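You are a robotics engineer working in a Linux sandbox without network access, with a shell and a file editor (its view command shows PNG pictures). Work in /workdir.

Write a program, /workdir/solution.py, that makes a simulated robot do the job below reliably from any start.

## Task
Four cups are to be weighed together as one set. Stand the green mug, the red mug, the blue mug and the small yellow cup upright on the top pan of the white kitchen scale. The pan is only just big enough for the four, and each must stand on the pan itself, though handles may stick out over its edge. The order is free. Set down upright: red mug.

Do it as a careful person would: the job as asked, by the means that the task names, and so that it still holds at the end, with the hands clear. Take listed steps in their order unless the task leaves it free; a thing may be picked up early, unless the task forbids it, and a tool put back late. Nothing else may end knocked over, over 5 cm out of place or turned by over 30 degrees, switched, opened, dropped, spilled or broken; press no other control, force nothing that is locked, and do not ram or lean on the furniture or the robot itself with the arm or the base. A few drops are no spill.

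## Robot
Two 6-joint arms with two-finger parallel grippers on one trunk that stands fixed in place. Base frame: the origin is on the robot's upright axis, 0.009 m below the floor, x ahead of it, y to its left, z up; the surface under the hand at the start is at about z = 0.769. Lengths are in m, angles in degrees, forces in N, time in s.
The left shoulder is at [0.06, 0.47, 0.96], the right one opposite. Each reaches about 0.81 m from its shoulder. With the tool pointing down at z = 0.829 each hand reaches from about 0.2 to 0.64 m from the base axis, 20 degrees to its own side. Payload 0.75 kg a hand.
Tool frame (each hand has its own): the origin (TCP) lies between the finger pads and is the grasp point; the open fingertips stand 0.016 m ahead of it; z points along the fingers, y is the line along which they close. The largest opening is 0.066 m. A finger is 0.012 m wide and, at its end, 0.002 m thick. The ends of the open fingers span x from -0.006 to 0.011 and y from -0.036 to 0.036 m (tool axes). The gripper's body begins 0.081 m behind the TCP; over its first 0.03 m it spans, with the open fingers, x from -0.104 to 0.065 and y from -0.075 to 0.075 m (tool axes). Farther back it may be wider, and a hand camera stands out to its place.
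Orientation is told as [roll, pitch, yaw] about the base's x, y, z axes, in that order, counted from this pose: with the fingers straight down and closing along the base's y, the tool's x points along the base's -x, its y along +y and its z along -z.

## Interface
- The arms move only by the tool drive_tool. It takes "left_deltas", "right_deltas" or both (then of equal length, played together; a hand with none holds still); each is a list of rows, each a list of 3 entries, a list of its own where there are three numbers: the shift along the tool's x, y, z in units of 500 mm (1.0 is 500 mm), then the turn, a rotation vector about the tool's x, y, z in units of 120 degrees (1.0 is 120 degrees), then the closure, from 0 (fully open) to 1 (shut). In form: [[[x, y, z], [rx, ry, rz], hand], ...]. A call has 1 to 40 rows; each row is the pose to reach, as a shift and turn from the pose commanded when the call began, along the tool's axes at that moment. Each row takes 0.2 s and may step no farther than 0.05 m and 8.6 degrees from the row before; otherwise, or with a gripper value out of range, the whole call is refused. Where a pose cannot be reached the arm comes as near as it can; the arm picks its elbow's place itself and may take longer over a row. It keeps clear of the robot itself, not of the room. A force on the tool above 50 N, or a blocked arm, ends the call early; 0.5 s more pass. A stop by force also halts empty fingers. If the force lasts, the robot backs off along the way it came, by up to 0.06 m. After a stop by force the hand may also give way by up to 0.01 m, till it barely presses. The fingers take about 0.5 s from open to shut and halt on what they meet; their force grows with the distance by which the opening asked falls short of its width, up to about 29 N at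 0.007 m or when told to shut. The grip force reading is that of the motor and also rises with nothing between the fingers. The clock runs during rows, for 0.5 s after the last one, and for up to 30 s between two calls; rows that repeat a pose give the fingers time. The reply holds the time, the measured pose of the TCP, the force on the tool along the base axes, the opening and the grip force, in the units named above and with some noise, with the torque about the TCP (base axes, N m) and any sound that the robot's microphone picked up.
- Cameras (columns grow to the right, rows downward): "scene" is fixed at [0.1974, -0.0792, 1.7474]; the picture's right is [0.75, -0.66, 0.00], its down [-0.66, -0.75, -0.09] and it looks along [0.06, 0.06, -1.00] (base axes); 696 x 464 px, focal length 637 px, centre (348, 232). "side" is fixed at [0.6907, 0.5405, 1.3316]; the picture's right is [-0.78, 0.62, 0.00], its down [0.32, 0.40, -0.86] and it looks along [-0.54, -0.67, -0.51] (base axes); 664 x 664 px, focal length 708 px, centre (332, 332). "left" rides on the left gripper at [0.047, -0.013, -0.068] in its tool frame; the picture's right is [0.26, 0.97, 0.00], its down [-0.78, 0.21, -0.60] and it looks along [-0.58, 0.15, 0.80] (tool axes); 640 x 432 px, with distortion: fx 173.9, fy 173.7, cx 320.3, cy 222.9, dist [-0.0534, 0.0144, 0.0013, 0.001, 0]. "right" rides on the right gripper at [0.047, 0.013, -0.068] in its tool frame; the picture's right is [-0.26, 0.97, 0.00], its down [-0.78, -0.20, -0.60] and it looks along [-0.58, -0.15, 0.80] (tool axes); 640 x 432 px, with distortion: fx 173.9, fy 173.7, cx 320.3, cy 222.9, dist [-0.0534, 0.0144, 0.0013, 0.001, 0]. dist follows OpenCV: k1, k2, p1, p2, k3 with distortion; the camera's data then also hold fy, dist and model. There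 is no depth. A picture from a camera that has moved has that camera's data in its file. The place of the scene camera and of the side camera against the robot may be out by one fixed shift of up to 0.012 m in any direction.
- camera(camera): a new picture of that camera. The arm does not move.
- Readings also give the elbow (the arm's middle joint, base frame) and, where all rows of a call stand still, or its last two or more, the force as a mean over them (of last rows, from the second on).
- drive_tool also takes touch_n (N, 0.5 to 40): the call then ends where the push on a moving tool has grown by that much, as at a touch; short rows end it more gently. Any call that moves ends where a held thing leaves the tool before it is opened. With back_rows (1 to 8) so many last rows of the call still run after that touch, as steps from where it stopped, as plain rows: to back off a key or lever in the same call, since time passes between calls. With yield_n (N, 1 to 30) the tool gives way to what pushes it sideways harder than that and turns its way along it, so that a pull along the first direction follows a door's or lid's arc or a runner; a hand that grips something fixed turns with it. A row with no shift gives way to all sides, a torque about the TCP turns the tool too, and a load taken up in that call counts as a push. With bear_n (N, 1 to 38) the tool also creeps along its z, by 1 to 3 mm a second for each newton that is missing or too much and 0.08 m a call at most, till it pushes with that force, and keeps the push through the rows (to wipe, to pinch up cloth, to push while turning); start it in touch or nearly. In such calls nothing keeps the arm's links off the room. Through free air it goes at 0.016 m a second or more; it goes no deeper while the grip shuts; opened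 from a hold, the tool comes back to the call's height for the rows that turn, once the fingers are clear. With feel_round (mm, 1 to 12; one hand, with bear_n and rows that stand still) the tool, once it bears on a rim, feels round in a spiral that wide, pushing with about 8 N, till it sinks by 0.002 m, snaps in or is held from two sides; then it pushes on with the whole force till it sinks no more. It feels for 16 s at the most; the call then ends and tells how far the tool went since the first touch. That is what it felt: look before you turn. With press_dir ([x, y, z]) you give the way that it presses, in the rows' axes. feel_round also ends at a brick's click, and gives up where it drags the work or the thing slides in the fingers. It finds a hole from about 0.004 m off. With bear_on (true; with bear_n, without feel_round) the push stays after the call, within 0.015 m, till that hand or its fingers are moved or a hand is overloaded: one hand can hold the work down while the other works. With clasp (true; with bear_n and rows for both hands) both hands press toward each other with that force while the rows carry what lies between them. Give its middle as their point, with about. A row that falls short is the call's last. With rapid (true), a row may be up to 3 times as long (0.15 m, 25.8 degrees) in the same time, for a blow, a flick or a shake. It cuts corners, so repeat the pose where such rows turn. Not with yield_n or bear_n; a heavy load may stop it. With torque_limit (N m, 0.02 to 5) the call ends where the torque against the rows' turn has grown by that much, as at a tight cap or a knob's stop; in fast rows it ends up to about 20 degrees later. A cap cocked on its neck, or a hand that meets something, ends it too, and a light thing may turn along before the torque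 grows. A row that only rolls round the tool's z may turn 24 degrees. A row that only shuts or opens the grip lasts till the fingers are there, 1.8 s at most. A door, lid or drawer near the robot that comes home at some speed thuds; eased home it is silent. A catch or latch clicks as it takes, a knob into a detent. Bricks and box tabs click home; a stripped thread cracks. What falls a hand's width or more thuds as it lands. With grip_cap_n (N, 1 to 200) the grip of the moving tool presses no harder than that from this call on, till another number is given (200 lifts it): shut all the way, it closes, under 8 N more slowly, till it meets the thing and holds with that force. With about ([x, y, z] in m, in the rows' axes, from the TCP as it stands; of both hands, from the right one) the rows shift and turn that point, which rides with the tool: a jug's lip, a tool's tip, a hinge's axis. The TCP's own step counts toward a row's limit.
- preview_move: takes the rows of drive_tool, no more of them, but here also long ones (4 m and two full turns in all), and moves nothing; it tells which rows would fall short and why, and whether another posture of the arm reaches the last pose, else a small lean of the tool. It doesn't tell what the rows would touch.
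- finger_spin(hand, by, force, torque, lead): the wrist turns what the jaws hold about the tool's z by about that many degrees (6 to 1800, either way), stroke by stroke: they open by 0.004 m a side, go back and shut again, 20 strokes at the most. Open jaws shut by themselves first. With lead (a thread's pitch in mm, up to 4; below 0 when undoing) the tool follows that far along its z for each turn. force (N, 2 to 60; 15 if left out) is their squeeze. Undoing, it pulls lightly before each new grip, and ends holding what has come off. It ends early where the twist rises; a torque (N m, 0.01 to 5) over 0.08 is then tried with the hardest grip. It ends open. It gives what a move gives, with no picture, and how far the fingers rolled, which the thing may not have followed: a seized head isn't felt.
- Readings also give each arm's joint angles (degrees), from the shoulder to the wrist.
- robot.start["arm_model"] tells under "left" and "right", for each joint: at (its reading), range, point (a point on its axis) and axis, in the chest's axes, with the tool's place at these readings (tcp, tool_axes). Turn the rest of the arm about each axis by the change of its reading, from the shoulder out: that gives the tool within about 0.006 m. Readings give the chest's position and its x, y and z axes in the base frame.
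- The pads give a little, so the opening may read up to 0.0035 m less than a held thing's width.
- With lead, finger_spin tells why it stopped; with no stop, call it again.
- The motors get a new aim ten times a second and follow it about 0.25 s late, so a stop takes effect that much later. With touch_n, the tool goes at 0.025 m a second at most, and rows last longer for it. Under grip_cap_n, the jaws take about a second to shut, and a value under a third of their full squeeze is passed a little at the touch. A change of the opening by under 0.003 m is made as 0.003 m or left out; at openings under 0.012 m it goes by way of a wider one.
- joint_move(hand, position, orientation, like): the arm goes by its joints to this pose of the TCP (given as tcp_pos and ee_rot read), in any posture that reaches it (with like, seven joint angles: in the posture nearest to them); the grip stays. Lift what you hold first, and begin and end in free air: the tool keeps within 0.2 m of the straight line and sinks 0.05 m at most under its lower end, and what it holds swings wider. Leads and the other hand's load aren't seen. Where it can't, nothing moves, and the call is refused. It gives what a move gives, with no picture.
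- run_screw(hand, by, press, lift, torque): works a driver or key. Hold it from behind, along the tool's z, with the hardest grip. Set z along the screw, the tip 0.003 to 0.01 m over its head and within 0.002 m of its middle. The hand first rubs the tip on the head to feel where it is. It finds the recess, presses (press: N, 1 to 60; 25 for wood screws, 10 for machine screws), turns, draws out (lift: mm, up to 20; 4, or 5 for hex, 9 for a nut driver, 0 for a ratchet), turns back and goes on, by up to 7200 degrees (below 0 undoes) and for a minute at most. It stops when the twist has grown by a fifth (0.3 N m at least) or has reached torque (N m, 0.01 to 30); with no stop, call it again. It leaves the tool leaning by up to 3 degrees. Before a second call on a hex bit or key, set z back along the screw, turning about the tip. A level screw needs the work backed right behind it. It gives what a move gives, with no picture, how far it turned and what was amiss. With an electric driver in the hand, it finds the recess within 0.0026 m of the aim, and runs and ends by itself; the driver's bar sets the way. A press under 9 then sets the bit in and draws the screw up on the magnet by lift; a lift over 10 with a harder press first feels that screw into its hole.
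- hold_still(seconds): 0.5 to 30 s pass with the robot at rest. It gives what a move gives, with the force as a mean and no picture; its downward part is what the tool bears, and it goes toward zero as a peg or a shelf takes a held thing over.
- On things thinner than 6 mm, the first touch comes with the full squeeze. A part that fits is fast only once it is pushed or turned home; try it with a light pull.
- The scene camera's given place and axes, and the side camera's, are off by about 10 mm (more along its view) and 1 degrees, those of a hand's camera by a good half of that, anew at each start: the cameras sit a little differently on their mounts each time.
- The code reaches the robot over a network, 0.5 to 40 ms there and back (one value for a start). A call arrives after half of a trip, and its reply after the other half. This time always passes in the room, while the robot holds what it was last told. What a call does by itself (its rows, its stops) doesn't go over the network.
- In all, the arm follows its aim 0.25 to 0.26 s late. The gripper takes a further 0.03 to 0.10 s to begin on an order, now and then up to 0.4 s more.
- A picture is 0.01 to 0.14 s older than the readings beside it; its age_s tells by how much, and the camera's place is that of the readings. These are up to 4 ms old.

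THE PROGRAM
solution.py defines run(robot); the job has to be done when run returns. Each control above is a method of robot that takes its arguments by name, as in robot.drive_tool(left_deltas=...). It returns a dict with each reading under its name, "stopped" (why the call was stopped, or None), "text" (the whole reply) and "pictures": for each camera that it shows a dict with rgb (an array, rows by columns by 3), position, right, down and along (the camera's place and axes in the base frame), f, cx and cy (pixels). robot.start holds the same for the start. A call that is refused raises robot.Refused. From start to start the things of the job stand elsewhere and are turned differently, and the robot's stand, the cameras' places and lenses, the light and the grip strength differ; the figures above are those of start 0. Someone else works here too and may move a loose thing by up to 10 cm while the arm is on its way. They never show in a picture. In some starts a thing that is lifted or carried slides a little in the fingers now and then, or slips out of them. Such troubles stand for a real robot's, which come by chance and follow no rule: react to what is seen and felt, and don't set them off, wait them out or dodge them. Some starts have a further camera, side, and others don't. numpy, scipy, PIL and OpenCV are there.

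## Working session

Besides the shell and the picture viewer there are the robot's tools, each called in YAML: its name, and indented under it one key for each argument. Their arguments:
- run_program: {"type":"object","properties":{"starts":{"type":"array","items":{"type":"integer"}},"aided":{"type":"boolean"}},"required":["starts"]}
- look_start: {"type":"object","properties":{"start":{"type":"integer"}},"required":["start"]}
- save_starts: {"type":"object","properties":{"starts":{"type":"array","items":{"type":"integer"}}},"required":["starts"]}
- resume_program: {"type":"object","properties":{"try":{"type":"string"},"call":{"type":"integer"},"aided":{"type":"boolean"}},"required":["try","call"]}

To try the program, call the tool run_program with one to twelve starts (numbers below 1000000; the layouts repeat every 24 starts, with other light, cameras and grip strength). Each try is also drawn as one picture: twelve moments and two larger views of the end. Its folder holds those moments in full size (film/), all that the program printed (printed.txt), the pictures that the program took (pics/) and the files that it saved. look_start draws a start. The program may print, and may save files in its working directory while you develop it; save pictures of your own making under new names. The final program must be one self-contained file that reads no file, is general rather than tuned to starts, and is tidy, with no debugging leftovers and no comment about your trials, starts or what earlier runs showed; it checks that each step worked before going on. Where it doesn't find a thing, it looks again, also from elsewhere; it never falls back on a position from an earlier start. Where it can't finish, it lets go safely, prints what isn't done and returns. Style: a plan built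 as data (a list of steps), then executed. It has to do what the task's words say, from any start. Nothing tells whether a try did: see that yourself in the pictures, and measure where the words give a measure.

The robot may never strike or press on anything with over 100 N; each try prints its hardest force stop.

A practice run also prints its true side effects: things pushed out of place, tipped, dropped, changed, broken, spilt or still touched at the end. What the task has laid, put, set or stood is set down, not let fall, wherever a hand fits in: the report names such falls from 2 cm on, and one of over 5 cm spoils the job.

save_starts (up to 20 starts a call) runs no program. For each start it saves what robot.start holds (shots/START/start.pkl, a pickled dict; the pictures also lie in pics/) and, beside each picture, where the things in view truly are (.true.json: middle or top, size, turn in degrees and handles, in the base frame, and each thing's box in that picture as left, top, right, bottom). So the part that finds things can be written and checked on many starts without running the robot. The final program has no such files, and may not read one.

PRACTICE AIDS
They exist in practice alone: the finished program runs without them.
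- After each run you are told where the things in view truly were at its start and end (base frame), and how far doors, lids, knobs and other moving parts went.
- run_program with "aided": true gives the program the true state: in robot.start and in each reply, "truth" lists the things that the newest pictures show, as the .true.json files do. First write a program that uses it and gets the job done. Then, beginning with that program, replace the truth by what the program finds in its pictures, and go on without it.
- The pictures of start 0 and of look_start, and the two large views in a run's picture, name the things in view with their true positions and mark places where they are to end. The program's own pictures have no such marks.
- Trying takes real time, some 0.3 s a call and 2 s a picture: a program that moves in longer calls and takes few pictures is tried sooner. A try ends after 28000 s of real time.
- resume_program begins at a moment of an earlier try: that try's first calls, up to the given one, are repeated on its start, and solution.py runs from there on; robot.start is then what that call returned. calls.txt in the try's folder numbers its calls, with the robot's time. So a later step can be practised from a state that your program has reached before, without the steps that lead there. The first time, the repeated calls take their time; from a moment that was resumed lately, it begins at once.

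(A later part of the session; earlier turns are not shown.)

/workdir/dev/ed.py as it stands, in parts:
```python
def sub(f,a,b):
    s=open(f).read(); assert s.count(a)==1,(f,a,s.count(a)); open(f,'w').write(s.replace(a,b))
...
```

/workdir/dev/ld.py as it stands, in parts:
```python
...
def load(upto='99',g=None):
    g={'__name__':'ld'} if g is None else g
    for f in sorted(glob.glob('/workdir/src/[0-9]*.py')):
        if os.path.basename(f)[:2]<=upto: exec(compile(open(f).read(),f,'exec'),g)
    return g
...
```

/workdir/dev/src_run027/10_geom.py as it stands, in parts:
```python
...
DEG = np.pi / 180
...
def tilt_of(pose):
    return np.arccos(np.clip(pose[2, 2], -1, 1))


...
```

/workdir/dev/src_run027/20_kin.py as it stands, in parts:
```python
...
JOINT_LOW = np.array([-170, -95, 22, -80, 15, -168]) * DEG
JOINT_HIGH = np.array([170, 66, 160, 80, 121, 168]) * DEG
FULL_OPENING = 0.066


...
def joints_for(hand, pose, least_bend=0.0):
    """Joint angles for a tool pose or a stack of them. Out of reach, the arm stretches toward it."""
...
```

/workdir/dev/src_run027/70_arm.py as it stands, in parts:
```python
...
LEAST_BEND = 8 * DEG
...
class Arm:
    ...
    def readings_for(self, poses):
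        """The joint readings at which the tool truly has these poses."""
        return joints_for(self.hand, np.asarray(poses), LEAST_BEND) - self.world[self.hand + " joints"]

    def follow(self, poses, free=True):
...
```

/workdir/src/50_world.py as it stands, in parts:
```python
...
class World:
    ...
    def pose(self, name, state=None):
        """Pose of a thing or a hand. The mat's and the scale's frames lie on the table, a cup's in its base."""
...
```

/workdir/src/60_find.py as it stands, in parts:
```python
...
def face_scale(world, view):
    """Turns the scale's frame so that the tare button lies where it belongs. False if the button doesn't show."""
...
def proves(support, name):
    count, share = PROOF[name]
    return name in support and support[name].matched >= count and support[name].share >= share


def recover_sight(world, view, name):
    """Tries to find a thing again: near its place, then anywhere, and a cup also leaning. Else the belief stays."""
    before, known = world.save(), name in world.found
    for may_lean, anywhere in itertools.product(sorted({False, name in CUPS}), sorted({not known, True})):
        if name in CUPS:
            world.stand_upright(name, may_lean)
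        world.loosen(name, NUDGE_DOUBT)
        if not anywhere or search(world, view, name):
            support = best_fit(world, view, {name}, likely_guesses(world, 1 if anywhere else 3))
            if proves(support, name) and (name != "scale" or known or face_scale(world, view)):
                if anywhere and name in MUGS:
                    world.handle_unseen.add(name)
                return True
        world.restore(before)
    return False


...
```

```bash
cd /workdir && cat src/50_world.py; cat dev/ln.py; cat dev/ed.py; ls runs | tail -40
```

```text
# ----------------------------------------------------------------------------------------------
# What is known: one Gaussian belief over the places of the things and the errors of the robot's
# joints and cameras. Each picture refines it by laying the things' outlines on its edges.
# ----------------------------------------------------------------------------------------------

SCENE_CAMERA_DOUBT = [0.012] * 3 + [1.0 * DEG] * 3
MOUNT_DOUBT = [0.004, 0.004, 0.010] + [0.6 * DEG] * 3
JOINT_DOUBT = np.array([1.5, 1.5, 1.5, 2.5, 2.5, 2.5]) * DEG
JOINT_PLAY = np.array([0.5, 0.3, 0.3, 0.8, 0.8, 1.0]) * DEG
NUDGE_DOUBT = [0.008, 0.008, 3 * DEG]
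LEAN_DOUBT = np.array([0.006, 12 * DEG, 12 * DEG])      # rise and tilt of a cup that has its foot on an edge
GRIP_DOUBT = np.array([0.0015, 0.001, 0.0015, 1.5 * DEG, 2 * DEG, 1.5 * DEG])       # how a cup settles in the fingers
TWIST_DOUBT = 8 * DEG   # how far the closing fingers turn a cup round the grasp point
SLIDE_DOUBT = np.array([0.006, 0.002, 0.012, 8 * DEG, 10 * DEG, 8 * DEG])
THINGS = ("scale", "mat", *CUPS)
EDGE_NOISE = 1.2        # pixels; generous, as neighbouring points err alike
SHAPE_ERROR = 0.0004    # how far a true edge may lie from that of the shape
# Rounds of a fit: the share of the prior doubt still searched, the least reach in pixels, whether the grid counts.
FIT_ROUNDS = ((1, 6, False), (0.6, 6, False), (0.3, 5, False), (0.1, 4, False), (0, 3, False), (0, 3, True), (0, 3, True))
BLOCKS = {"table": 1, "mat": 3, "scale": 3, **{name: 3 for name in CUPS}, "held": 6, "scene": 6, "bloom": 1,
          **{hand + part: 6 for hand in HANDS for part in (" joints", " mount")}, **{name + " lean": 3 for name in CUPS}}
SPAN = {name: slice(end - size, end) for (name, size), end in zip(BLOCKS.items(), np.cumsum(list(BLOCKS.values())))}


@dataclass
class Hold:
    """A cup in a hand, and its pose in the tool's frame as the grasp was meant."""
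    cup: str
    hand: str
    pose: np.ndarray


@dataclass
class Support:
    """How many points of a thing's outline a picture should show, and how many of them lie on an edge."""
    expected: int = 0
    matched: int = 0

    @property
    def share(self):
        return self.matched / max(self.expected, 1)

    @property
    def confirms(self):
        return self.matched >= max(25, 0.45 * self.expected)

    @property
    def contradicts(self):
        return self.expected >= 15 and self.matched < 0.45 * self.expected


class World:
    def __init__(self, start):
        size = sum(BLOCKS.values())
        self.state, self.spread = np.zeros(size), np.eye(size) * 1e-12
        self.found = set()
        self.missing = set()        # things that the latest picture did not show where it should have
        self.handle_unseen = set()  # mugs whose handle has not shown since they were found
        self.hold = None
        self.ground = {name: 0.0 for name in CUPS}      # height over the table of what each cup stands on
        self.told_mount, self.read_joints = {}, {}
        self.reset("table", [TABLE_HEIGHT], 0.012)
        self.reset("scene", 0, SCENE_CAMERA_DOUBT)
        for hand in HANDS:
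            self.reset(hand + " joints", 0, JOINT_DOUBT)
            self.reset(hand + " mount", 0, MOUNT_DOUBT)
            self.told_mount[hand] = inverse(read_pose(start, hand)) @ camera_pose(start["pictures"][hand])
            self.read_joints[hand] = joints_for(hand, read_pose(start, hand))

    def __getitem__(self, name):
        return self.state[SPAN[name]]

    def save(self):
        return self.state.copy(), self.spread.copy(), set(self.found), dict(self.ground)

    def restore(self, saved):
        self.state, self.spread, self.found, self.ground = (part.copy() for part in saved)

    def reset(self, name, value, doubt):
        self.state[SPAN[name]] = value
        self.spread[SPAN[name], :] = self.spread[:, SPAN[name]] = 0
        self.loosen(name, doubt)

    def loosen(self, name, doubt):
        self.spread[SPAN[name], SPAN[name]] += np.eye(BLOCKS[name]) * np.square(doubt)

    def stand_upright(self, cup, may_lean=False):
        self.reset(cup + " lean", 0, LEAN_DOUBT if may_lean else 1e-6)

    def let_time_pass(self):
        """Between two pictures anything may have shifted a hair."""
        for name in self.found:
            self.loosen(name, [0.0003, 0.0003, 0.1 * DEG] if name in CUPS else [0.0001, 0.0001, 0.02 * DEG])
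        for name in CUPS:
            self.loosen(name + " lean", 0.5 * np.linalg.norm(self[name + " lean"][1:]) * LEAN_DOUBT)
        self.loosen("scene", 0.01 * np.array(SCENE_CAMERA_DOUBT))
        for hand in HANDS:
            self.loosen(hand + " mount", 0.03 * np.array(MOUNT_DOUBT))
            self.loosen(hand + " joints", 0.1 * JOINT_PLAY)
        if self.hold:
            self.loosen("held", (0.6 if CUPS[self.hold.cup].is_mug else 0.3) * GRIP_DOUBT)

    def holds(self, name):
        return self.hold is not None and self.hold.cup == name

    def take_hold(self, cup, hand):
        self.hold = Hold(cup, hand, inverse(self.tool(hand)) @ self.pose(cup))
        self.reset("held", 0, GRIP_DOUBT)
        twist = np.append(np.zeros(3), TWIST_DOUBT * UP @ self.tool(hand)[:3, :3])
        self.spread[SPAN["held"], SPAN["held"]] += np.outer(twist, twist)

    def let_go(self, doubt):
        cup, pose = self.hold.cup, self.pose(self.hold.cup)
        self.hold, self.ground[cup] = None, self.ground_at(pose[:2, 3])
        self.reset(cup, [*pose[:2, 3], yaw_of(pose)], [doubt, doubt, 3 * DEG])
        self.stand_upright(cup)

    def arm_moved(self, hand, joints):
        """Takes a new reading; play and sag make the joints' errors drift with the way gone."""
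        way = np.abs(joints - self.read_joints[hand])
        self.loosen(hand + " joints", np.hypot(np.minimum(way, JOINT_PLAY), 0.01 * way))
        self.read_joints[hand] = joints

    # Poses, by the belief or by a trial state

    def tool(self, hand, state=None):
        state = self.state if state is None else state
        return tool_pose(hand, self.read_joints[hand] + state[SPAN[hand + " joints"]])

    def pose(self, name, state=None):
        """Pose of a thing or a hand. The mat's and the scale's frames lie on the table, a cup's in its base."""
        state = self.state if state is None else state
        if name in HANDS:
            return self.tool(name, state)
        if self.holds(name):
            return self.tool(self.hold.hand, state) @ nudge(state[SPAN["held"]]) @ self.hold.pose
        (x, y, yaw), (table,) = state[SPAN[name]], state[SPAN["table"]]
        if name not in CUPS:
            return flat_frame(x, y, table, yaw)
        (rise, *lean), half = state[SPAN[name + " lean"]], CUPS[name].height / 2
        return frame(rot_of([*lean, 0]), (x, y, table + self.ground[name] + rise + half)) @ flat_frame(0, 0, -half, yaw)

    def mount(self, hand, state=None):
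        """Pose of a hand's camera in the tool's frame."""
        state = self.state if state is None else state
        return self.told_mount[hand] @ nudge(state[SPAN[hand + " mount"]])

    def eye(self, view, state=None):
        """True pose of the view's camera."""
        state = self.state if state is None else state
        if view.camera in HANDS:
            return self.tool(view.camera, state) @ self.mount(view.camera, state)
        return view.told_pose @ nudge(state[SPAN["scene"]])

    def ground_at(self, xy):
        for name, half, top in (("scale", PLATE_HALF, PLATE_TOP), ("mat", MAT_HALF + 0.02, MAT_TOP)):
            if name in self.found and (np.abs(apply(inverse(self.pose(name)), [*xy, 0])[:2]) < half).all():
                return top
        return 0.0

    # Laying outlines on a picture

    def hidden(self, view, points, owner=None, margin=0.003):
        """Which points (base frame) the cups, the scale, the trunk or the fingers hide from the view's camera."""
        eye = self.eye(view)[:3, 3]
        hidden = behind_trunk(eye, points)
        for name in self.found - {"mat"} | {view.camera} & set(HANDS):
            back = inverse(self.pose(name))
            own_eye, own_points = apply(back, eye), apply(back, points)
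            if name in HANDS:
                hidden |= behind_fingers(view.opening, own_eye, own_points, margin)
            elif name == "scale":
                hidden |= behind_plate(own_eye, own_points, margin)
            else:
                if name != owner:
                    hidden |= behind_body(CUPS[name], own_eye, own_points, margin)
                if CUPS[name].is_mug:
                    hidden |= behind_handle(own_eye, own_points, margin, 1.6 if name == owner else 1.0)
        return hidden

    def outlines(self, view, names, with_grid):
        """The contours that the view should show, as pairs of a thing's name and a contour."""
        camera = self.eye(view)
        for name in sorted(names):
            pose = self.pose(name)
            eye = apply(inverse(pose), camera[:3, 3])
            if name == "scale":
                contours = [slab_contour(PLATE_OUTLINE, PLATE_TOP, PLATE_THICKNESS, eye, "white")]
            elif name == "mat":
                contours = [slab_contour(MAT_OUTLINE, MAT_TOP, MAT_TOP, eye, "mat")] + [GRID] * with_grid
            else:
                contours = cup_contours(name, eye)
            for contour in contours:
                keep = np.flatnonzero(view.holds(view.pixels(apply(inverse(camera) @ pose, contour.points))))
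                if contour is GRID:
                    keep = keep[np.argsort(np.linalg.norm(contour.points[keep] - eye, axis=1))[:1800:3]]
                keep = keep[~self.hidden(view, apply(pose, contour.points[keep]), name)]
                if len(keep):
                    yield name, contour.part(keep)
        if view.camera in HANDS and view.opening > 0.05:
            for contour in finger_contours(view.opening):
                yield view.camera, contour

    def seen_poses(self, view, state):
        back = inverse(self.eye(view, state))
        return {name: back @ self.pose(name, state) for name in self.found | {view.camera} & set(HANDS)}

    def match(self, view, names, spread, least_reach, with_grid):
        """Finds the edges near the outlines. Gives, per point, the offset in pixels, how that depends on
        the state, the edge's quality, the reach searched, the shape's error in pixels and the thing's name."""
        poses = self.seen_poses(view, self.state)
        trials = [self.seen_poses(view, self.state + 1e-6 * step) for step in np.eye(len(self.state))]
        slopes = {name: np.array([trial[name] - pose for trial in trials]) / 1e-6 for name, pose in poses.items()}
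        rows = []
        for name, contour in self.outlines(view, names, with_grid):
            pose = poses[name]
            points = apply(pose, contour.points)
            pixels = view.pixels(points)
            lens = np.stack([view.pixels(points + 1e-6 * axis) - pixels for axis in np.eye(3)], -1) / 1e-6
            along, outward = (np.einsum("nij,nj->ni", lens, v @ pose[:3, :3].T) for v in (contour.along, contour.outward))
            normals = unit(along[:, ::-1] * (1, -1))
            across = (normals * outward).sum(1)
            normals *= np.where(across < 0, -1, 1)[:, None]
            pull = np.einsum("ni,nij->nj", normals, lens)
            slope = np.einsum("ni,kij,nj->nk", pull, slopes[name][:, :3], np.c_[contour.points, np.ones(len(pull))],
                              optimize=True)
            slope[:, SPAN["bloom"]] = {"white": 1, "dark": -1}.get(contour.kind, 0)
            slack = SHAPE_ERROR * np.linalg.norm(pull, axis=1) * (name in CUPS)
            reach = np.clip(3 * np.sqrt(((slope @ spread) * slope).sum(1)), np.hypot(least_reach, slack), 40)
            pixels = pixels + normals * (slope[:, SPAN["bloom"]] * self["bloom"])
            keep = view.holds(pixels)
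            if contour.kind == "grid":
                reach = np.minimum(reach, 0.4 * GRID_PITCH * np.abs(across))
                keep &= GRID_PITCH * np.abs(across) > 6
            if keep.any():
                cell = GRID_PITCH * np.linalg.norm(along[keep], axis=1)
                offset, quality = view.find_edges(contour.kind, pixels[keep], normals[keep], reach[keep], cell)
                rows.append((offset, slope[keep], quality, reach[keep], slack[keep], np.full(keep.sum(), name)))
                self.debug.append((name, contour.kind, pixels[keep], normals[keep], offset, quality))  #DBG
        return [np.concatenate(part) for part in zip(*rows)]

    def refine(self, view, names, first_step=0):
        """Updates the belief by the outlines of these things. Gives the support of each in the picture."""
        self.reset("bloom", 0, 0.4)
        prior, stiffness = self.state, np.linalg.inv(self.spread)
        self.state, spread = prior + first_step, 0 * self.spread
        for share, least_reach, with_grid in FIT_ROUNDS:
            self.debug = []  #DBG
            matches = self.match(view, names, share ** 2 * self.spread + spread, least_reach, with_grid)
            if not matches:
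                self.state = prior
                return {}
            offset, slope, quality, reach, slack, owners = matches
            step = np.zeros_like(prior)
            for tolerance in (0.7, 0.5, 0.35, 0.25, 0.2, 0.2):
                miss = offset - slope @ step
                weight = (quality > FAINT_EDGE) * quality / (1 + (miss / (tolerance * reach + 0.2 + 0.2 * slack)) ** 2) ** 2
                weight /= EDGE_NOISE ** 2 + (0.1 * reach) ** 2 + (0.5 * slack) ** 2
                information = stiffness + slope.T @ (weight[:, None] * slope)
                step = np.linalg.solve(information, slope.T @ (weight * offset) + stiffness @ (prior - self.state))
            self.state = self.state + step
            spread = np.linalg.inv(information)
        self.spread = (spread + spread.T) / 2
        on_edge = np.abs(offset - slope @ step) < np.hypot(1.6, slack)
        matched = on_edge & (quality > CLEAR_EDGE)
        counts = matched | ~(on_edge & (quality > FAINT_EDGE))
        return {name: Support(int(counts[owners == name].sum()), int(matched[owners == name].sum()))
                for name in set(owners.tolist())}

"""replay the looks that had a missing thing; tell which now find a leaning cup"""
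import sys,re; sys.path.insert(0,'dev')
from rp import *
def one(f):
    d,w,v=getw(f); t=time.time(); conf=take_in(w,v); e=errs(w,d['truth'] or [])
    return f[5:],d['camera'],{c:(round(tilt_of(w.pose(c))/DEG),round(1e3*w[c+' lean'][0]),c in e and (e[c][0].round().tolist(),round(e[c][1]))) for c in CUPS if w.spread[SPAN[c+' lean'],SPAN[c+' lean']].max()>1e-10},w.missing,time.time()-t
fs=[]
for p in sys.argv[1].split(','):
  for t in sorted(glob.glob(p+'/trace.txt')):
    for l in open(t):
        m=re.match(r'  v(\d+) . \[.*?\] miss=[a-z]',l)
        if m: fs.append(t[:-9]+f'v{int(m[1]):03d}.pkl')
from multiprocessing import Pool
R=Pool(2).map(one,fs,4); print(len(R),np.mean([r[-1] for r in R]),max(r[-1] for r in R))
for r in R:
    if r[2]: print(*r[:4])
def sub(f,a,b):
    s=open(f).read(); assert s.count(a)==1,(f,a,s.count(a)); open(f,'w').write(s.replace(a,b))
def between(f,a,b,new):
    s=open(f).read(); i=s.index(a); j=s.index(b,i) if b else len(s); open(f,'w').write(s[:i]+new+s[j:])
019_start105
019_start106
019_start107
019_start108
019_start109
019_start110
019_start111
020_start102
021_start102
023_start89
023_start90
023_start91
023_start92
023_start93
024_start89
024_start91
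024_start93
025_start102
026_start90
026_start91
026_start92
026_start93
026_start94
026_start95
026_start96
026_start97
027_start93
027_start94
027_start96
027_start97
027_start98
027_start99
028_start63
028_start89
028_start90
028_start91
028_start92
028_start95
028_start96
028_start98
```

```bash
cd /workdir && export OMP_NUM_THREADS=1 && cp -r src dev/src_run028 && python3 - <<'E'
import sys; sys.path.insert(0,'dev')
from ed import *
sub('src/20_kin.py','''JOINT_HIGH = np.array([170, 66, 160, 80, 121, 168]) * DEG
''','''JOINT_HIGH = np.array([170, 66, 160, 80, 121, 168]) * DEG
JOINT_STOPS = np.array([[-173, -102, 4, -173, -103, -173], [173, 69, 176, 173, 124, 173]]) * DEG
''')
sub('src/70_arm.py','''        """The joint readings at which the tool truly has these poses."""
        return joints_for(self.hand, np.asarray(poses), LEAST_BEND) - self.world[self.hand + " joints"]
''','''        """The joint readings at which the tool truly has these poses, as far as the joints' stops let it."""
        readings = joints_for(self.hand, np.asarray(poses), LEAST_BEND) - self.world[self.hand + " joints"]
        return np.clip(readings, *JOINT_STOPS)
''')
E
cat dev/rp.py; grep -n "range" start0/*.json 2>/dev/null | head; python3 - <<'E'
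import pickle,glob
f=sorted(glob.glob('/workdir/shots/*/start.pkl'))[0]
s=pickle.load(open(f,'rb'))
m=s['arm_model']['left']
print(m if not isinstance(m,dict) else {k:(v if k!='joints' else [(j['at'],j['range']) for j in v]) for k,v in m.items()})
E
```

```text
"""replay logged looks: rp.py 'runs/008*' [-v]"""
import sys; sys.path.insert(0,'dev')
from ld import *
from viz import draw
load('60',globals())
np.set_printoptions(linewidth=200,precision=1,suppress=True)
def getw(f):
    d=pickle.load(open(f,'rb')); w=World.__new__(World); w.__dict__.update(pickle.loads(d['world'])); w.hold=d['hold'] and Hold(*d['hold']); w.debug=[]; w.__dict__.setdefault('handle_unseen',set())
    n=sum(BLOCKS.values()); m=len(w.state)
    if m<n: S=np.eye(n)*1e-12; S[:m,:m]=w.spread; w.spread=S; w.state=np.append(w.state,np.zeros(n-m))
    return d,w,View(d['camera'],d['pic'],d['opening'])
def errs(w,tr):
    sc=[t for t in tr if t['name']=='kitchen scale pan']; out={}
    if not sc or 'scale' not in w.found: return out
    for c in CUPS:
        nm={'yellow':'weighing cup','blue':'rinsing mug'}.get(c,'mug'); rel=[]
        if c not in w.found: continue
        for t in tr:
            if t['name']==nm:
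                a=np.radians(t['yaw']); p=np.array(t['centre'][:2])-(0.018*np.array([np.cos(a),np.sin(a)]) if 'mug' in nm else 0)
                rel.append((np.append(rot_z(-np.radians(sc[0]['yaw']))[:2,:2]@(p-sc[0]['top'][:2]),t['foot_top_z'][0]-sc[0]['top'][2]),t))
        P=inverse(w.pose('scale'))@w.pose(c); me=apply(P,CUPS[c].height/2*UP)-[0,.018,.021]; me[2]=P[2,3]-.021-CUPS[c].base_radius*.9*np.sin(tilt_of(P))
        if rel:
            p,t=min(rel,key=lambda r:np.linalg.norm(r[0]-me)); out[c]=(1e3*(me-p),tilt_of(P)/DEG-t['tilt'])
    return out
def one(f):
    d,w,v=getw(f); t=time.time(); conf=take_in(w,v); miss=w.missing; t=time.time()-t
    w2=w.save(); sup=w.refine(v,w.found); res={}
    for name,kind,px,n,off,q in w.debug:
        g=(q>.25)&(abs(off)<2.5)
        if name in CUPS and g.sum()>5: res.setdefault((name,kind),[]).append(off[g].mean())
    w.restore(w2)
    return f,d['camera'],w.hold and w.hold.cup,conf,miss,{k:(s.matched,s.expected) for k,s in sup.items()},errs(w,d['truth']),t,res
if __name__=='__main__':
    from multiprocessing import Pool
    fs=sorted(glob.glob(sys.argv[1]+'/v*.pkl'))
    R=Pool(2).map(one,fs,8); pickle.dump(R,open('/tmp/rp.pkl','wb'))
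    print(len(R),'looks; mean time',round(np.mean([r[7] for r in R]),2))
    for c in CUPS:
        E=np.array([[*r[6][c][0],r[6][c][1],r[5][c][0]/r[5][c][1]*100] for r in R if r[2]==c and r[1]!='scene' and c in r[6] and c in r[3]])
        print(c,len(E),'mean',E.mean(0),'sd',E.std(0),'max',abs(E).max(0),'min support',E[:,4].min().round())
    for r in R:
        bad={c:(e[0].round(1).tolist(),round(e[1],1)) for c,e in r[6].items() if c==r[2] and r[1]!='scene' and (abs(e[0]).max()>5 or abs(e[1])>3)}
        if bad or (r[4]-{'mat'} and '-m' in sys.argv): print(r[0][5:],r[1],'held',r[2],'miss',{k:r[5].get(k) for k in r[4]},bad)
    if '-r' in sys.argv:
        res={}
        for r in R:
            if r[1]!='scene' and r[2]:
                for k,v in r[8].items():
                    if k[0]==r[2]: res.setdefault(k,[]).extend(v)
        for k,v in sorted(res.items()): print(k,len(v),round(np.mean(v),2),round(np.std(v),2))
{'at': [53.78, 26.27, 0.0, 59.35, 0.03, 95.29, 53.67], 'range': [[-175.0, 175.0], [-104.0, 70.0], [0.0, 0.0], [2.0, 178.0], [-175.0, 175.0], [-105.0, 126.0], [-175.0, 175.0]], 'point': [[0.06, 0.47, -0.0481], [0.06, 0.47, 0.0], [0.06, 0.47, 0.0], [0.17, 0.3198, 0.2427], [0.2879, 0.1589, 0.2579], [0.3468, 0.0785, 0.2656], [0.3458, 0.0798, 0.1608]], 'axis': [[0.0, 0.0, -1.0], [0.8067, 0.5909, 0.0], [0.0, 0.0, 0.0], [0.8067, 0.5909, 0.0], [-0.5892, 0.8044, -0.0763], [0.8067, 0.5909, -0.0006], [0.0099, -0.0125, 0.9999]], 'slides': [False, False, False, False, False, False, False], 'tcp': [0.3449, 0.081, 0.0658], 'tool_axes': [[-1.0, 0.001, 0.0091], [0.0011, 0.9999, 0.0125], [-0.0091, 0.0125, -0.9999]]}
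```

```bash
cd /workdir && cat src/80_plan.py
```

```text
# ----------------------------------------------------------------------------------------------
# Planning: which cup goes to which corner of the pan, in which hand, by which grasp and way
# ----------------------------------------------------------------------------------------------

CUP_GAP = 0.003                     # between two mugs on the pan
CORNERS = [PAN_MIDDLE + (MUG.top_radius + CUP_GAP / 2) * np.array(signs) for signs in ((1, 1), (1, -1), (-1, 1), (-1, -1))]
EDGE_TOLERANCE = 0.006              # so much nearer to the pan's edge a mug still stands wholly on it
GRASP_OPENING = 0.040
LEANS = np.array([-15, -5, 5, 10, 15, 20, 25, 30, 35]) * DEG     # of the hand, about the line along which it closes
CARRY_LEVEL = PLATE_TOP + 0.027     # of a carried cup's foot over the table: low, yet clear of the scale if it sags
HIGH_LEVEL = PLATE_TOP + MUG.height + 0.025
HANDLE_BOX = np.array([[0.037, -HANDLE_RADIUS, 0.018], [0.078, HANDLE_RADIUS, 0.090]])
LEAST_ROOM = -5 * DEG               # how far a joint may pass the limits that are planned with
HOPELESS = 1000.0                   # cost of what cannot be done


def hand_points(opening):
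    """Points on the fingers, the camera and the front of the gripper's body."""
    fingers = [(np.interp(z, FINGER_Z, edge), side * (opening / 2 + out * np.interp(z, FINGER_Z, FINGER_THICK)), z)
               for z in (0.016, 0.0, -0.02, -0.04, -0.06) for edge in (FINGER_X_LOW, FINGER_X_HIGH)
               for side in (-1, 1) for out in (0, 1)]
    camera = itertools.product((0.035, 0.065), (-0.03, 0, 0.03), (-0.064,))
    body = itertools.product(np.linspace(-0.104, 0.065, 6), np.linspace(-0.075, 0.075, 5), (-0.081,))
    return np.array([*fingers, *camera, *body])


def handle_points(shape):
    return (HANDLE + [HANDLE_RADIUS, 0, 0])[2:-2] if shape.is_mug else np.zeros((1, 3))


def cup_points(shape):
    rings = [shape.radius_at(z) * spokes(around(20)) + z * UP for z in np.array([0, 0.5, 1]) * shape.height]
    return np.vstack([*rings, handle_points(shape)])


def spread_out(poses, points):
    """The points in each of a stack of poses."""
    return np.einsum("...ij,nj->...ni", poses[..., :3, :3], points, optimize=True) + poses[..., None, :3, 3]


@dataclass
class Obstacle:
    shape: CupShape
    pose: np.ndarray
    has_handle: bool

    def gap(self, points):
        own = apply(inverse(self.pose), points)
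        over = own[..., 2] - self.shape.height
        beside = np.hypot(own[..., 0], own[..., 1]) - self.shape.radius_at(np.minimum(own[..., 2], self.shape.height))
        gap = np.hypot(np.maximum(over, 0), np.maximum(beside, 0)) + np.minimum(np.maximum(over, beside), 0)
        return np.minimum(gap, box_gap(HANDLE_BOX, own)) if self.has_handle else gap


def standing(world, cups):
    return [Obstacle(CUPS[cup], world.pose(cup), CUPS[cup].is_mug) for cup in cups]


def clearance(points, obstacles):
    """Least distance of each set of points from the obstacles and from the robot's own trunk."""
    return np.min([box_gap(TRUNK, points).min(-1)] + [obstacle.gap(points).min(-1) for obstacle in obstacles], 0)


def gap_cost(gap, wanted=0.018):
    return (np.maximum(wanted - gap, 0) / 0.008) ** 2 + HOPELESS * (gap < 0.001)


def reach_cost(room):
    return (np.maximum(14 * DEG - room, 0) / (8 * DEG)) ** 2 + HOPELESS * (room < 0)


def corner_pose(world, corner, yaw=0.0):
    """Pose of a cup in a corner of the pan; yaw counts from the direction away from the pan's middle."""
    x, y = CORNERS[corner] - PAN_MIDDLE
    return world.pose("scale") @ flat_frame(*CORNERS[corner], PLATE_TOP, np.arctan2(y, x) + yaw)


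def off_edge(world, name, poses):
    """How far outside the edge of the scale's plate or of the mat these poses lie; below zero they are over it."""
    half = PLATE_HALF if name == "scale" else MAT_HALF
    return box_gap(np.array([-half, half]), (inverse(world.pose(name)) @ poses)[..., :2, 3])


def spacing(cup, other):
    """Distance between the axes of two cups that just touch."""
    height = min(CUPS[cup].height, CUPS[other].height)
    return CUPS[cup].radius_at(height) + CUPS[other].radius_at(height)


def in_corner(world, pose, corner):
    own = (inverse(world.pose("scale")) @ pose)[:2, 3]
    outward = (own - CORNERS[corner]) * np.sign(CORNERS[corner] - PAN_MIDDLE)
    return -0.015 < outward.min() and outward.max() < EDGE_TOLERANCE and tilt_of(pose) < 6 * DEG


def corners_taken(world):
    """The cups that stand on the pan and leave room for those still to come, with their corners."""
    on_pan = {cup: corner for cup in CUPS for corner in range(len(CORNERS))
              if {"scale", cup} <= world.found and not world.holds(cup) and in_corner(world, world.pose(cup), corner)}
    to_come = [(cup, corner_pose(world, corner)) for cup in CUPS for corner in range(len(CORNERS))
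               if on_pan and cup not in on_pan and corner not in on_pan.values()]
    return {cup: corner for cup, corner in on_pan.items()
            if all(level_distance(pose, world.pose(cup)) > spacing(cup, other) - 0.001 for other, pose in to_come)}


def rim_grasp(shape, azimuth, side, lean):
    """Tool pose in a cup's frame that pinches the wall under the rim. Leaning pads bed a little askew on a mug's curve."""
    outward = spokes(np.array(azimuth))
    z = -(np.cos(shape.taper) * UP + np.sin(shape.taper) * outward)
    y = side * (np.cos(shape.taper) * outward - np.sin(shape.taper) * UP)
    level = shape.height - shape.grip_depth
    askew = side * shape.is_mug * np.array([0.02 + 0.3 * lean ** 2, 0, 0.22 * lean])
    return frame(np.array([np.cross(y, z), y, z]).T @ rot_y(-lean) @ rot_of(-askew),
                 (shape.radius_at(level) - shape.wall / 2) * outward + level * UP)


@dataclass
class Transfer:
    """How one cup gets to its corner."""
    cup: str
    corner: int
    hand: str
    grasp: np.ndarray       # the tool's pose in the cup's frame
    yaw: float              # of the cup in its corner
    source: np.ndarray      # the cup's pose when this was planned
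    cost: float


def repeat_cost(tools, failed):
    """Cost of each of these tool poses for being like a grasp that has gone wrong more than once."""
    alike = sum(np.linalg.norm((tools - transfer.source @ transfer.grasp)[:, :3, :3], axis=(1, 2)) < 1 for transfer in failed)
    return 4 * np.maximum(alike - 1, 0)


def view_cost(shape, eyes):
    """Cost of these places of a hand's camera, in the held cup's frame, for a poor view of its wall."""
    out = np.hypot(eyes[:, 0], eyes[:, 1]) - shape.radius_at(shape.height / 2)
    slant = np.arctan2(out, eyes[:, 2] - shape.height / 2) - shape.taper
    cost = (np.maximum(25 * DEG - slant, 0) / (4 * DEG)) ** 2
    if shape.is_mug:
        cost += (np.maximum(70 * DEG - np.abs(np.arctan2(eyes[:, 1], eyes[:, 0])), 0) / (30 * DEG)) ** 2
    return cost


def best_transfers(world, cup, corners, taken, failed):
    """For each of the free corners, listed in the order in which they get filled, the cheapest transfer there."""
    shape, source = CUPS[cup], world.pose(cup)
    choices = np.array(list(itertools.product(around(24), (-1, 1), LEANS)))
    grasps = np.array([rim_grasp(shape, *choice) for choice in choices])
    yaws = np.arange(-90, 91, 15) * DEG if shape.is_mug else around(24)
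    fingers = hand_points(GRASP_OPENING)
    later = {corner: Obstacle(MUG, corner_pose(world, corner), False) for corner in corners}
    others = standing(world, [other for other in CUPS if other != cup])
    around_source = others + [mug for mug in later.values() if len(corners) > 1 and mug.gap(source[:3, 3]) > 0.04]
    pick_cost = ((choices[:, 2] - shape.best_lean) / (20 * DEG)) ** 2
    pick_cost += gap_cost(clearance(spread_out(source @ grasps, fingers), around_source))
    pick_cost += repeat_cost(source @ grasps, [transfer for transfer in failed if transfer.cup == cup])
    if shape.is_mug:    # heavy enough to swivel between pads that lean far
        pick_cost += (np.maximum(choices[:, 2] - shape.best_lean, 0) / (6 * DEG)) ** 2
        pick_cost += gap_cost(box_gap(HANDLE_BOX, spread_out(grasps, hand_points(0.01))).min(-1), 0.014)
    transfers = {}
    for rank, corner in enumerate(corners):
        targets = np.array([corner_pose(world, corner, yaw) for yaw in yaws])
        tools = targets[:, None] @ grasps
        cost = pick_cost + gap_cost(clearance(spread_out(tools, fingers),
                                              standing(world, taken) + [later[earlier] for earlier in corners[:rank]]))
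        if shape.is_mug:
            neighbours = standing(world, taken) + [mug for other, mug in later.items() if other != corner]
            handle_gap = clearance(spread_out(targets, handle_points(shape)), neighbours) - HANDLE_RADIUS
            cost += (gap_cost(handle_gap) + (yaws / (50 * DEG)) ** 2)[:, None]
        options = []
        for hand in HANDS:
            ends = [[joints_for(hand, raised(poses, dz)) for dz in (0, 0.07)] for poses in (source @ grasps, tools)]
            total = cost + sum(reach_cost(np.minimum(joint_room(low), joint_room(high))) for low, high in ends)
            total += view_cost(shape, (grasps @ world.mount(hand))[:, :3, 3])
            total += ((ends[0][0] - ends[1][0])[..., 5] / (150 * DEG)) ** 2
            i, j = np.unravel_index(np.argmin(total), total.shape)
            options.append(Transfer(cup, corner, hand, grasps[j], yaws[i], source, total[i, j]))
        transfers[corner] = min(options, key=lambda option: option.cost)
    return transfers


def find_way(load, hand, grasp, goal, obstacles):
    """Level poses that lead a gripped cup to the goal (None if the arm has no way), and whether they keep clear."""
    start, points = load.pose, np.vstack([cup_points(load.shape), apply(grasp, hand_points(0.005))])
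    a, b, s = start[:3, 3], goal[:3, 3], np.linspace(0, 1, 31)[:, None]
    lead_outs = [a + (b - a) / 3, *(a + 0.09 * spokes(around(8)))]
    lead_ins = [b + (a - b) / 3, *(b + 0.08 * spokes(around(12))), *(b + 0.16 * spokes(around(12)))]
    curves = np.array([(1 - s) ** 3 * a + 3 * s * (1 - s) * ((1 - s) * first + s * second) + s ** 3 * b
                       for first in lead_outs for second in lead_ins])
    curves[..., 2] = b[2]
    length = np.linalg.norm(np.diff(curves, axis=1), axis=2).sum(1)
    from_ends = np.minimum(*(np.linalg.norm((curves - end)[..., :2], axis=2) for end in (a, b)))
    beyond = np.linalg.norm(curves[..., :2], axis=2).max(1) - max(np.linalg.norm(a[:2]), np.linalg.norm(b[:2]))
    shortest, ways = wrap(yaw_of(goal) - yaw_of(start)), [(np.inf, None, False)]
    for turn, (begin, end) in itertools.product((shortest, shortest - 2 * np.pi * np.sign(shortest)),
                                                ((0, 0.85), (0, 0.4), (0.4, 0.85))):
        yaws = yaw_of(start) + turn * np.clip((s[:, 0] - begin) / (end - begin), 0, 1)
        poses = np.tile(np.array([flat_frame(0, 0, 0, yaw) for yaw in yaws]), (len(curves), 1, 1, 1))
        poses[..., :3, 3] = curves
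        joints = joints_for(hand, poses @ grasp)
        room = joint_room(joints).min(1) - min(LEAST_ROOM, joint_room(joints[0, 0]) - DEG)
        fit = np.flatnonzero((room > 0) & (np.abs(np.diff(joints, axis=1)).max((1, 2)) < 60 * DEG))
        if len(fit):
            gaps = clearance(spread_out(poses[fit], points), obstacles)
            lack = np.maximum(np.minimum(0.002 + 0.5 * from_ends[fit], 0.025) - gaps, 0).max(1)
            cost = 5 * length[fit] + (lack / 0.005) ** 2 + 100 * np.maximum(beyond[fit], 0) + reach_cost(room[fit])
            best = np.argmin(cost)
            ways.append((cost[best] + 0.1 * abs(turn) / (end - begin), poses[fit[best]], lack[best] < 0.013))
    return min(ways, key=lambda way: way[0])[1:]


def crowding(world, transfers):
    """Cost of an order of transfers: how long their straight ways are and how near they pass other cups."""
    places, cost = {cup: world.pose(cup)[:2, 3] for cup in CUPS}, 0.0
    for transfer in transfers:
        start, end = places.pop(transfer.cup), corner_pose(world, transfer.corner)[:2, 3]
        gaps = np.linalg.norm(np.linspace(start, end, 15)[:, None] - list(places.values()), axis=2)
        gaps -= [spacing(transfer.cup, other) for other in places]
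        cost += 4 * np.linalg.norm(end - start) + 60 * max(0, -gaps.min()) + HOPELESS * (gaps[-1].min() < -0.003)
        places[transfer.cup] = end
    return cost


def go_low(world, transfers):
    """Whether each cup in turn can be carried to its corner without being lifted over another."""
    cups = dict(zip(CUPS, standing(world, CUPS)))
    for transfer in transfers:
        load, goal = cups.pop(transfer.cup), corner_pose(world, transfer.corner, transfer.yaw)
        if not find_way(load, transfer.hand, transfer.grasp, raised(goal, CARRY_LEVEL - PLATE_TOP), cups.values())[1]:
            return False
        cups[transfer.cup] = replace(load, pose=goal)
    return True


def filling_orders(world, cups, corners):
    """Orders in which to fill these corners: those far from the robot first; or, where two of the cups crowd
    one corner, first those that a single cup already stands in."""
    poses = {corner: corner_pose(world, corner) for corner in corners}
    crowd = {corner: sum(level_distance(pose, world.pose(cup)) < 2 * MUG.top_radius for cup in cups)
             for corner, pose in poses.items()}
    far_first = sorted(corners, key=lambda corner: -np.linalg.norm(poses[corner][:2, 3]))
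    yield far_first
    if any(count > 1 for count in crowd.values()):
        yield sorted(far_first, key=lambda corner: crowd[corner] or np.inf)


def choose_transfers(world, failed):
    """The best set of transfers that fills the free corners."""
    taken, sets = corners_taken(world), []
    cups = [cup for cup in CUPS if cup not in taken]
    for corners in filling_orders(world, cups, set(range(len(CORNERS))) - set(taken.values())):
        options = {cup: best_transfers(world, cup, corners, taken, failed) for cup in cups}
        sets += [[options[cup][corner] for cup, corner in zip(order, corners)] for order in itertools.permutations(cups)]
    costs = [sum(transfer.cost for transfer in transfers) + crowding(world, transfers) for transfers in sets]
    good = [sets[k] for k in np.argsort(costs)[:4] if costs[k] < min(costs) + 6]
    return next((transfers for transfers in good if go_low(world, transfers)), good[0])
```

```bash
cd /workdir && export OMP_NUM_THREADS=1 && python3 - <<'E'
import sys; sys.path.insert(0,'dev')
from ed import *
sub('src/60_find.py','''            if proves(support, name) and (name != "scale" or known or face_scale(world, view)):
''','''            if may_lean: world.lean_dbg = (name, anywhere, support.get(name), round(tilt_of(world.pose(name)) / DEG))  #DBG
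            if proves(support, name) and (name != "scale" or known or face_scale(world, view)):
''')
sub('dev/ln.py',"w.missing,time.time()-t","(w.missing,getattr(w,'lean_dbg',None)),time.time()-t")
E
python3 dev/ln.py 'runs/026*,runs/027*,runs/028*'
```

```text
205 4.430633554226015 11.648798942565918
026_start96/v016.pkl left {'green': (5, 2, ([3.0, -0.0, 4.0], 2))} (set(), ('green', False, Support(expected=98, matched=92), 5))
026_start96/v045.pkl right {'yellow': (5, 0, ([2.0, -0.0, -3.0], 5))} (set(), ('yellow', False, Support(expected=41, matched=40), 5))
027_start94/v038.pkl right {'green': (4, -1, ([-3.0, 0.0, 4.0], 0))} (set(), ('green', False, Support(expected=88, matched=61), 4))
027_start96/v027.pkl right {'green': (8, 4, ([-6.0, -5.0, 4.0], 5))} (set(), ('green', False, Support(expected=75, matched=59), 8))
027_start96/v028.pkl right {'green': (7, 4, ([-5.0, -4.0, 4.0], 4))} (set(), ('green', False, Support(expected=75, matched=60), 7))
027_start96/v029.pkl right {'green': (7, 3, ([-4.0, -4.0, 4.0], 4)), 'blue': (23, 6, ([0.0, -1.0, 19.0], 1))} ({'yellow'}, ('yellow', True, Support(expected=39, matched=39), 2))
027_start96/v030.pkl right {'blue': (23, 5, ([2.0, -2.0, 18.0], 2))} (set(), ('blue', False, Support(expected=88, matched=84), 23))
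027_start96/v031.pkl scene {'blue': (25, 3, ([3.0, -3.0, 15.0], 4))} (set(), ('blue', False, Support(expected=149, matched=118), 25))
027_start96/v032.pkl scene {'blue': (25, 3, ([3.0, -3.0, 15.0], 4))} (set(), ('blue', False, Support(expected=149, matched=118), 25))
027_start96/v034.pkl right {'blue': (21, 6, ([-1.0, -3.0, 19.0], 0))} (set(), ('blue', False, Support(expected=109, matched=97), 21))
027_start96/v035.pkl right {'blue': (20, 5, ([-1.0, -1.0, 18.0], -1))} (set(), ('blue', False, Support(expected=92, matched=89), 20))
027_start96/v037.pkl right {'blue': (21, 6, ([-1.0, -3.0, 19.0], 0))} (set(), ('blue', False, Support(expected=105, matched=100), 21))
027_start96/v038.pkl right {'blue': (21, 5, ([-1.0, -1.0, 18.0], 0))} (set(), ('blue', False, Support(expected=93, matched=91), 21))
027_start96/v040.pkl right {'blue': (17, 3, ([-5.0, -2.0, 17.0], -4))} (set(), ('blue', False, Support(expected=77, matched=60), 17))
027_start96/v041.pkl right {'blue': (23, 5, ([-0.0, -4.0, 18.0], 2))} (set(), ('blue', False, Support(expected=88, matched=80), 23))
027_start96/v043.pkl right {'blue': (18, 3, ([-4.0, -3.0, 17.0], -3))} (set(), ('blue', False, Support(expected=82, matched=61), 18))
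027_start96/v044.pkl right {'blue': (23, 6, ([-0.0, -3.0, 18.0], 2))} (set(), ('blue', False, Support(expected=87, matched=83), 23))
027_start96/v046.pkl right {'blue': (22, 7, ([-1.0, -0.0, 20.0], 1))} (set(), ('blue', False, Support(expected=114, matched=113), 22))
027_start96/v047.pkl right {'blue': (21, 7, ([-2.0, -1.0, 20.0], 0))} (set(), ('blue', False, Support(expected=116, matched=113), 21))
027_start96/v049.pkl right {'blue': (22, 7, ([-1.0, -1.0, 20.0], 1))} (set(), ('blue', False, Support(expected=112, matched=112), 22))
027_start96/v050.pkl right {'blue': (21, 7, ([-1.0, -1.0, 20.0], 0))} (set(), ('blue', False, Support(expected=115, matched=112), 21))
027_start96/v069.pkl right {'blue': (20, 4, ([-2.0, -1.0, 18.0], -1))} (set(), ('blue', False, Support(expected=47, matched=47), 20))
027_start96/v070.pkl right {'blue': (20, 4, ([-2.0, -1.0, 18.0], -1))} (set(), ('blue', False, Support(expected=48, matched=48), 20))
027_start96/v074.pkl right {'blue': (21, 5, ([-2.0, -2.0, 18.0], 0))} (set(), ('blue', False, Support(expected=48, matched=45), 21))
027_start96/v077.pkl right {'blue': (21, 6, ([-1.0, -3.0, 20.0], 0))} (set(), ('blue', False, Support(expected=112, matched=94), 21))
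027_start96/v078.pkl right {'blue': (20, 6, ([-1.0, -1.0, 19.0], -1))} (set(), ('blue', False, Support(expected=96, matched=89), 20))
027_start96/v079.pkl right {'blue': (20, 6, ([-1.0, -1.0, 19.0], -1))} (set(), ('blue', False, Support(expected=94, matched=85), 20))
027_start96/v083.pkl right {'blue': (21, 6, ([-1.0, -1.0, 19.0], 0))} (set(), ('blue', False, Support(expected=127, matched=127), 21))
027_start96/v084.pkl right {'blue': (21, 6, ([-1.0, -2.0, 19.0], 0))} (set(), ('blue', False, Support(expected=125, matched=120), 21))
027_start96/v085.pkl right {'blue': (21, 6, ([-1.0, -2.0, 19.0], 0))} (set(), ('blue', False, Support(expected=118, matched=110), 21))
027_start96/v086.pkl right {'blue': (21, 6, ([-1.0, -2.0, 19.0], 0))} (set(), ('blue', False, Support(expected=118, matched=110), 21))
027_start96/v087.pkl right {'blue': (21, 6, ([-1.0, -1.0, 19.0], 0))} (set(), ('blue', False, Support(expected=116, matched=109), 21))
027_start96/v088.pkl right {'blue': (18, 6, ([-1.0, -2.0, 20.0], -3))} (set(), ('blue', False, Support(expected=106, matched=92), 18))
027_start96/v089.pkl right {'blue': (17, 7, ([1.0, -1.0, 22.0], -4))} (set(), ('blue', False, Support(expected=78, matched=77), 17))
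027_start96/v090.pkl right {'blue': (21, 4, ([-1.0, 1.0, 17.0], 0))} (set(), ('blue', False, Support(expected=150, matched=144), 21))
027_start96/v098.pkl left {'blue': (21, 7, ([-1.0, 0.0, 20.0], 0))} (set(), ('blue', False, Support(expected=128, matched=119), 21))
027_start96/v099.pkl left {'blue': (21, 6, ([-1.0, 1.0, 19.0], 0))} (set(), ('blue', False, Support(expected=117, matched=110), 21))
027_start96/v100.pkl left {'blue': (21, 5, ([-1.0, 0.0, 18.0], 0))} (set(), ('blue', False, Support(expected=120, matched=109), 21))
027_start96/v101.pkl left {'blue': (21, 6, ([-1.0, 0.0, 19.0], 0))} (set(), ('blue', False, Support(expected=113, matched=101), 21))
027_start96/v102.pkl left {'blue': (22, 6, ([-1.0, 0.0, 19.0], 1))} (set(), ('blue', False, Support(expected=109, matched=98), 22))
027_start96/v103.pkl left {'blue': (21, 5, ([-2.0, -2.0, 18.0], 0))} (set(), ('blue', False, Support(expected=53, matched=49), 21))
027_start96/v104.pkl left {'blue': (21, 6, ([-1.0, -1.0, 19.0], 0))} (set(), ('blue', False, Support(expected=149, matched=139), 21))
027_start96/v106.pkl right {'blue': (22, 6, ([-0.0, -1.0, 19.0], 1))} (set(), ('blue', False, Support(expected=145, matched=142), 22))
027_start96/v107.pkl right {'blue': (22, 6, ([-0.0, -1.0, 19.0], 1))} (set(), ('blue', False, Support(expected=132, matched=128), 22))
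027_start96/v109.pkl right {'blue': (21, 7, ([-0.0, -1.0, 20.0], 0))} (set(), ('blue', False, Support(expected=150, matched=146), 21))
027_start96/v110.pkl right {'blue': (21, 6, ([-0.0, -1.0, 19.0], 0))} (set(), ('blue', False, Support(expected=133, matched=132), 21))
027_start96/v112.pkl right {'blue': (17, 5, ([-5.0, -3.0, 20.0], -4))} (set(), ('blue', False, Support(expected=94, matched=73), 17))
027_start96/v113.pkl right {'blue': (21, 7, ([-1.0, -2.0, 20.0], 0))} (set(), ('blue', False, Support(expected=87, matched=81), 21))
027_start96/v115.pkl right {'blue': (16, 5, ([-5.0, -3.0, 20.0], -5))} (set(), ('blue', False, Support(expected=95, matched=73), 16))
027_start96/v116.pkl right {'blue': (21, 7, ([-1.0, -2.0, 20.0], 0))} (set(), ('blue', False, Support(expected=87, matched=78), 21))
027_start96/v120.pkl right {'blue': (21, 6, ([-1.0, -1.0, 19.0], 0))} (set(), ('blue', False, Support(expected=127, matched=122), 21))
027_start96/v121.pkl right {'blue': (21, 6, ([-1.0, -2.0, 19.0], 0))} (set(), ('blue', False, Support(expected=114, matched=108), 21))
027_start97/v039.pkl right {'blue': (4, 3, ([1.0, 0.0, 3.0], -1))} (set(), ('blue', False, Support(expected=106, matched=96), 4))
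027_start98/v088.pkl left {'green': (6, 1, ([0.0, -0.0, 6.0], 0))} (set(), ('green', False, Support(expected=120, matched=115), 6))
027_start98/v092.pkl left {'green': (6, 1, ([0.0, -0.0, 6.0], 0))} (set(), ('green', False, Support(expected=122, matched=117), 6))
028_start90/v094.pkl scene {'red': (30, 17, ([9.0, 23.0, 37.0], -59))} ({'red'}, ('red', False, Support(expected=124, matched=74), 10))
028_start90/v095.pkl scene {'red': (30, 17, ([9.0, 23.0, 37.0], -59))} ({'red'}, ('red', False, Support(expected=127, matched=73), 9))
028_start90/v096.pkl right {'red': (30, 17, ([9.0, 23.0, 37.0], -59))} ({'red'}, ('red', True, Support(expected=135, matched=68), 14))
028_start90/v099.pkl scene {'red': (18, 20, ([9.0, 28.0, 43.0], -71))} ({'red'}, ('red', False, Support(expected=146, matched=67), 28))
028_start90/v100.pkl right {'red': (18, 20, ([9.0, 27.0, 43.0], -71))} ({'red'}, ('red', True, Support(expected=161, matched=81), 62))
028_start90/v107.pkl left {'red': (20, -1, ([10.0, 35.0, 21.0], -69))} ({'red'}, ('red', False, Support(expected=54, matched=29), 29))
028_start90/v110.pkl left {'red': (20, -1, ([10.0, 35.0, 21.0], -69))} ({'red'}, ('red', False, Support(expected=124, matched=56), 15))
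028_start90/v112.pkl scene {'red': (4, -4, ([11.0, 37.0, 24.0], -85))} ({'red'}, ('red', False, Support(expected=147, matched=62), 28))
028_start90/v120.pkl scene {'red': (24, -23, ([24.0, 33.0, -2.0], -65))} ({'red'}, ('red', False, Support(expected=126, matched=62), 9))
028_start90/v121.pkl right {'red': (24, -23, ([24.0, 33.0, -2.0], -65))} ({'red'}, ('red', False, Support(expected=134, matched=62), 17))
028_start90/v122.pkl right {'red': (24, -23, ([24.0, 33.0, -2.0], -65))} ({'red'}, ('red', True, Support(expected=127, matched=67), 8))
028_start90/v124.pkl scene {'red': (13, -18, ([25.0, 40.0, 6.0], -76))} ({'red'}, ('red', False, Support(expected=125, matched=72), 9))
028_start90/v125.pkl right {'red': (13, -18, ([25.0, 40.0, 6.0], -76))} ({'red'}, ('red', False, Support(expected=139, matched=63), 42))
028_start90/v126.pkl right {'red': (13, -18, ([25.0, 40.0, 6.0], -76))} ({'red'}, ('red', True, Support(expected=138, matched=71), 5))
028_start90/v127.pkl right {'red': (13, -18, ([25.0, 40.0, 6.0], -76))} ({'red'}, ('red', False, Support(expected=125, matched=65), 41))
028_start90/v128.pkl right {'red': (13, -18, ([25.0, 40.0, 6.0], -76))} ({'red'}, ('red', False, Support(expected=134, matched=57), 19))
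```

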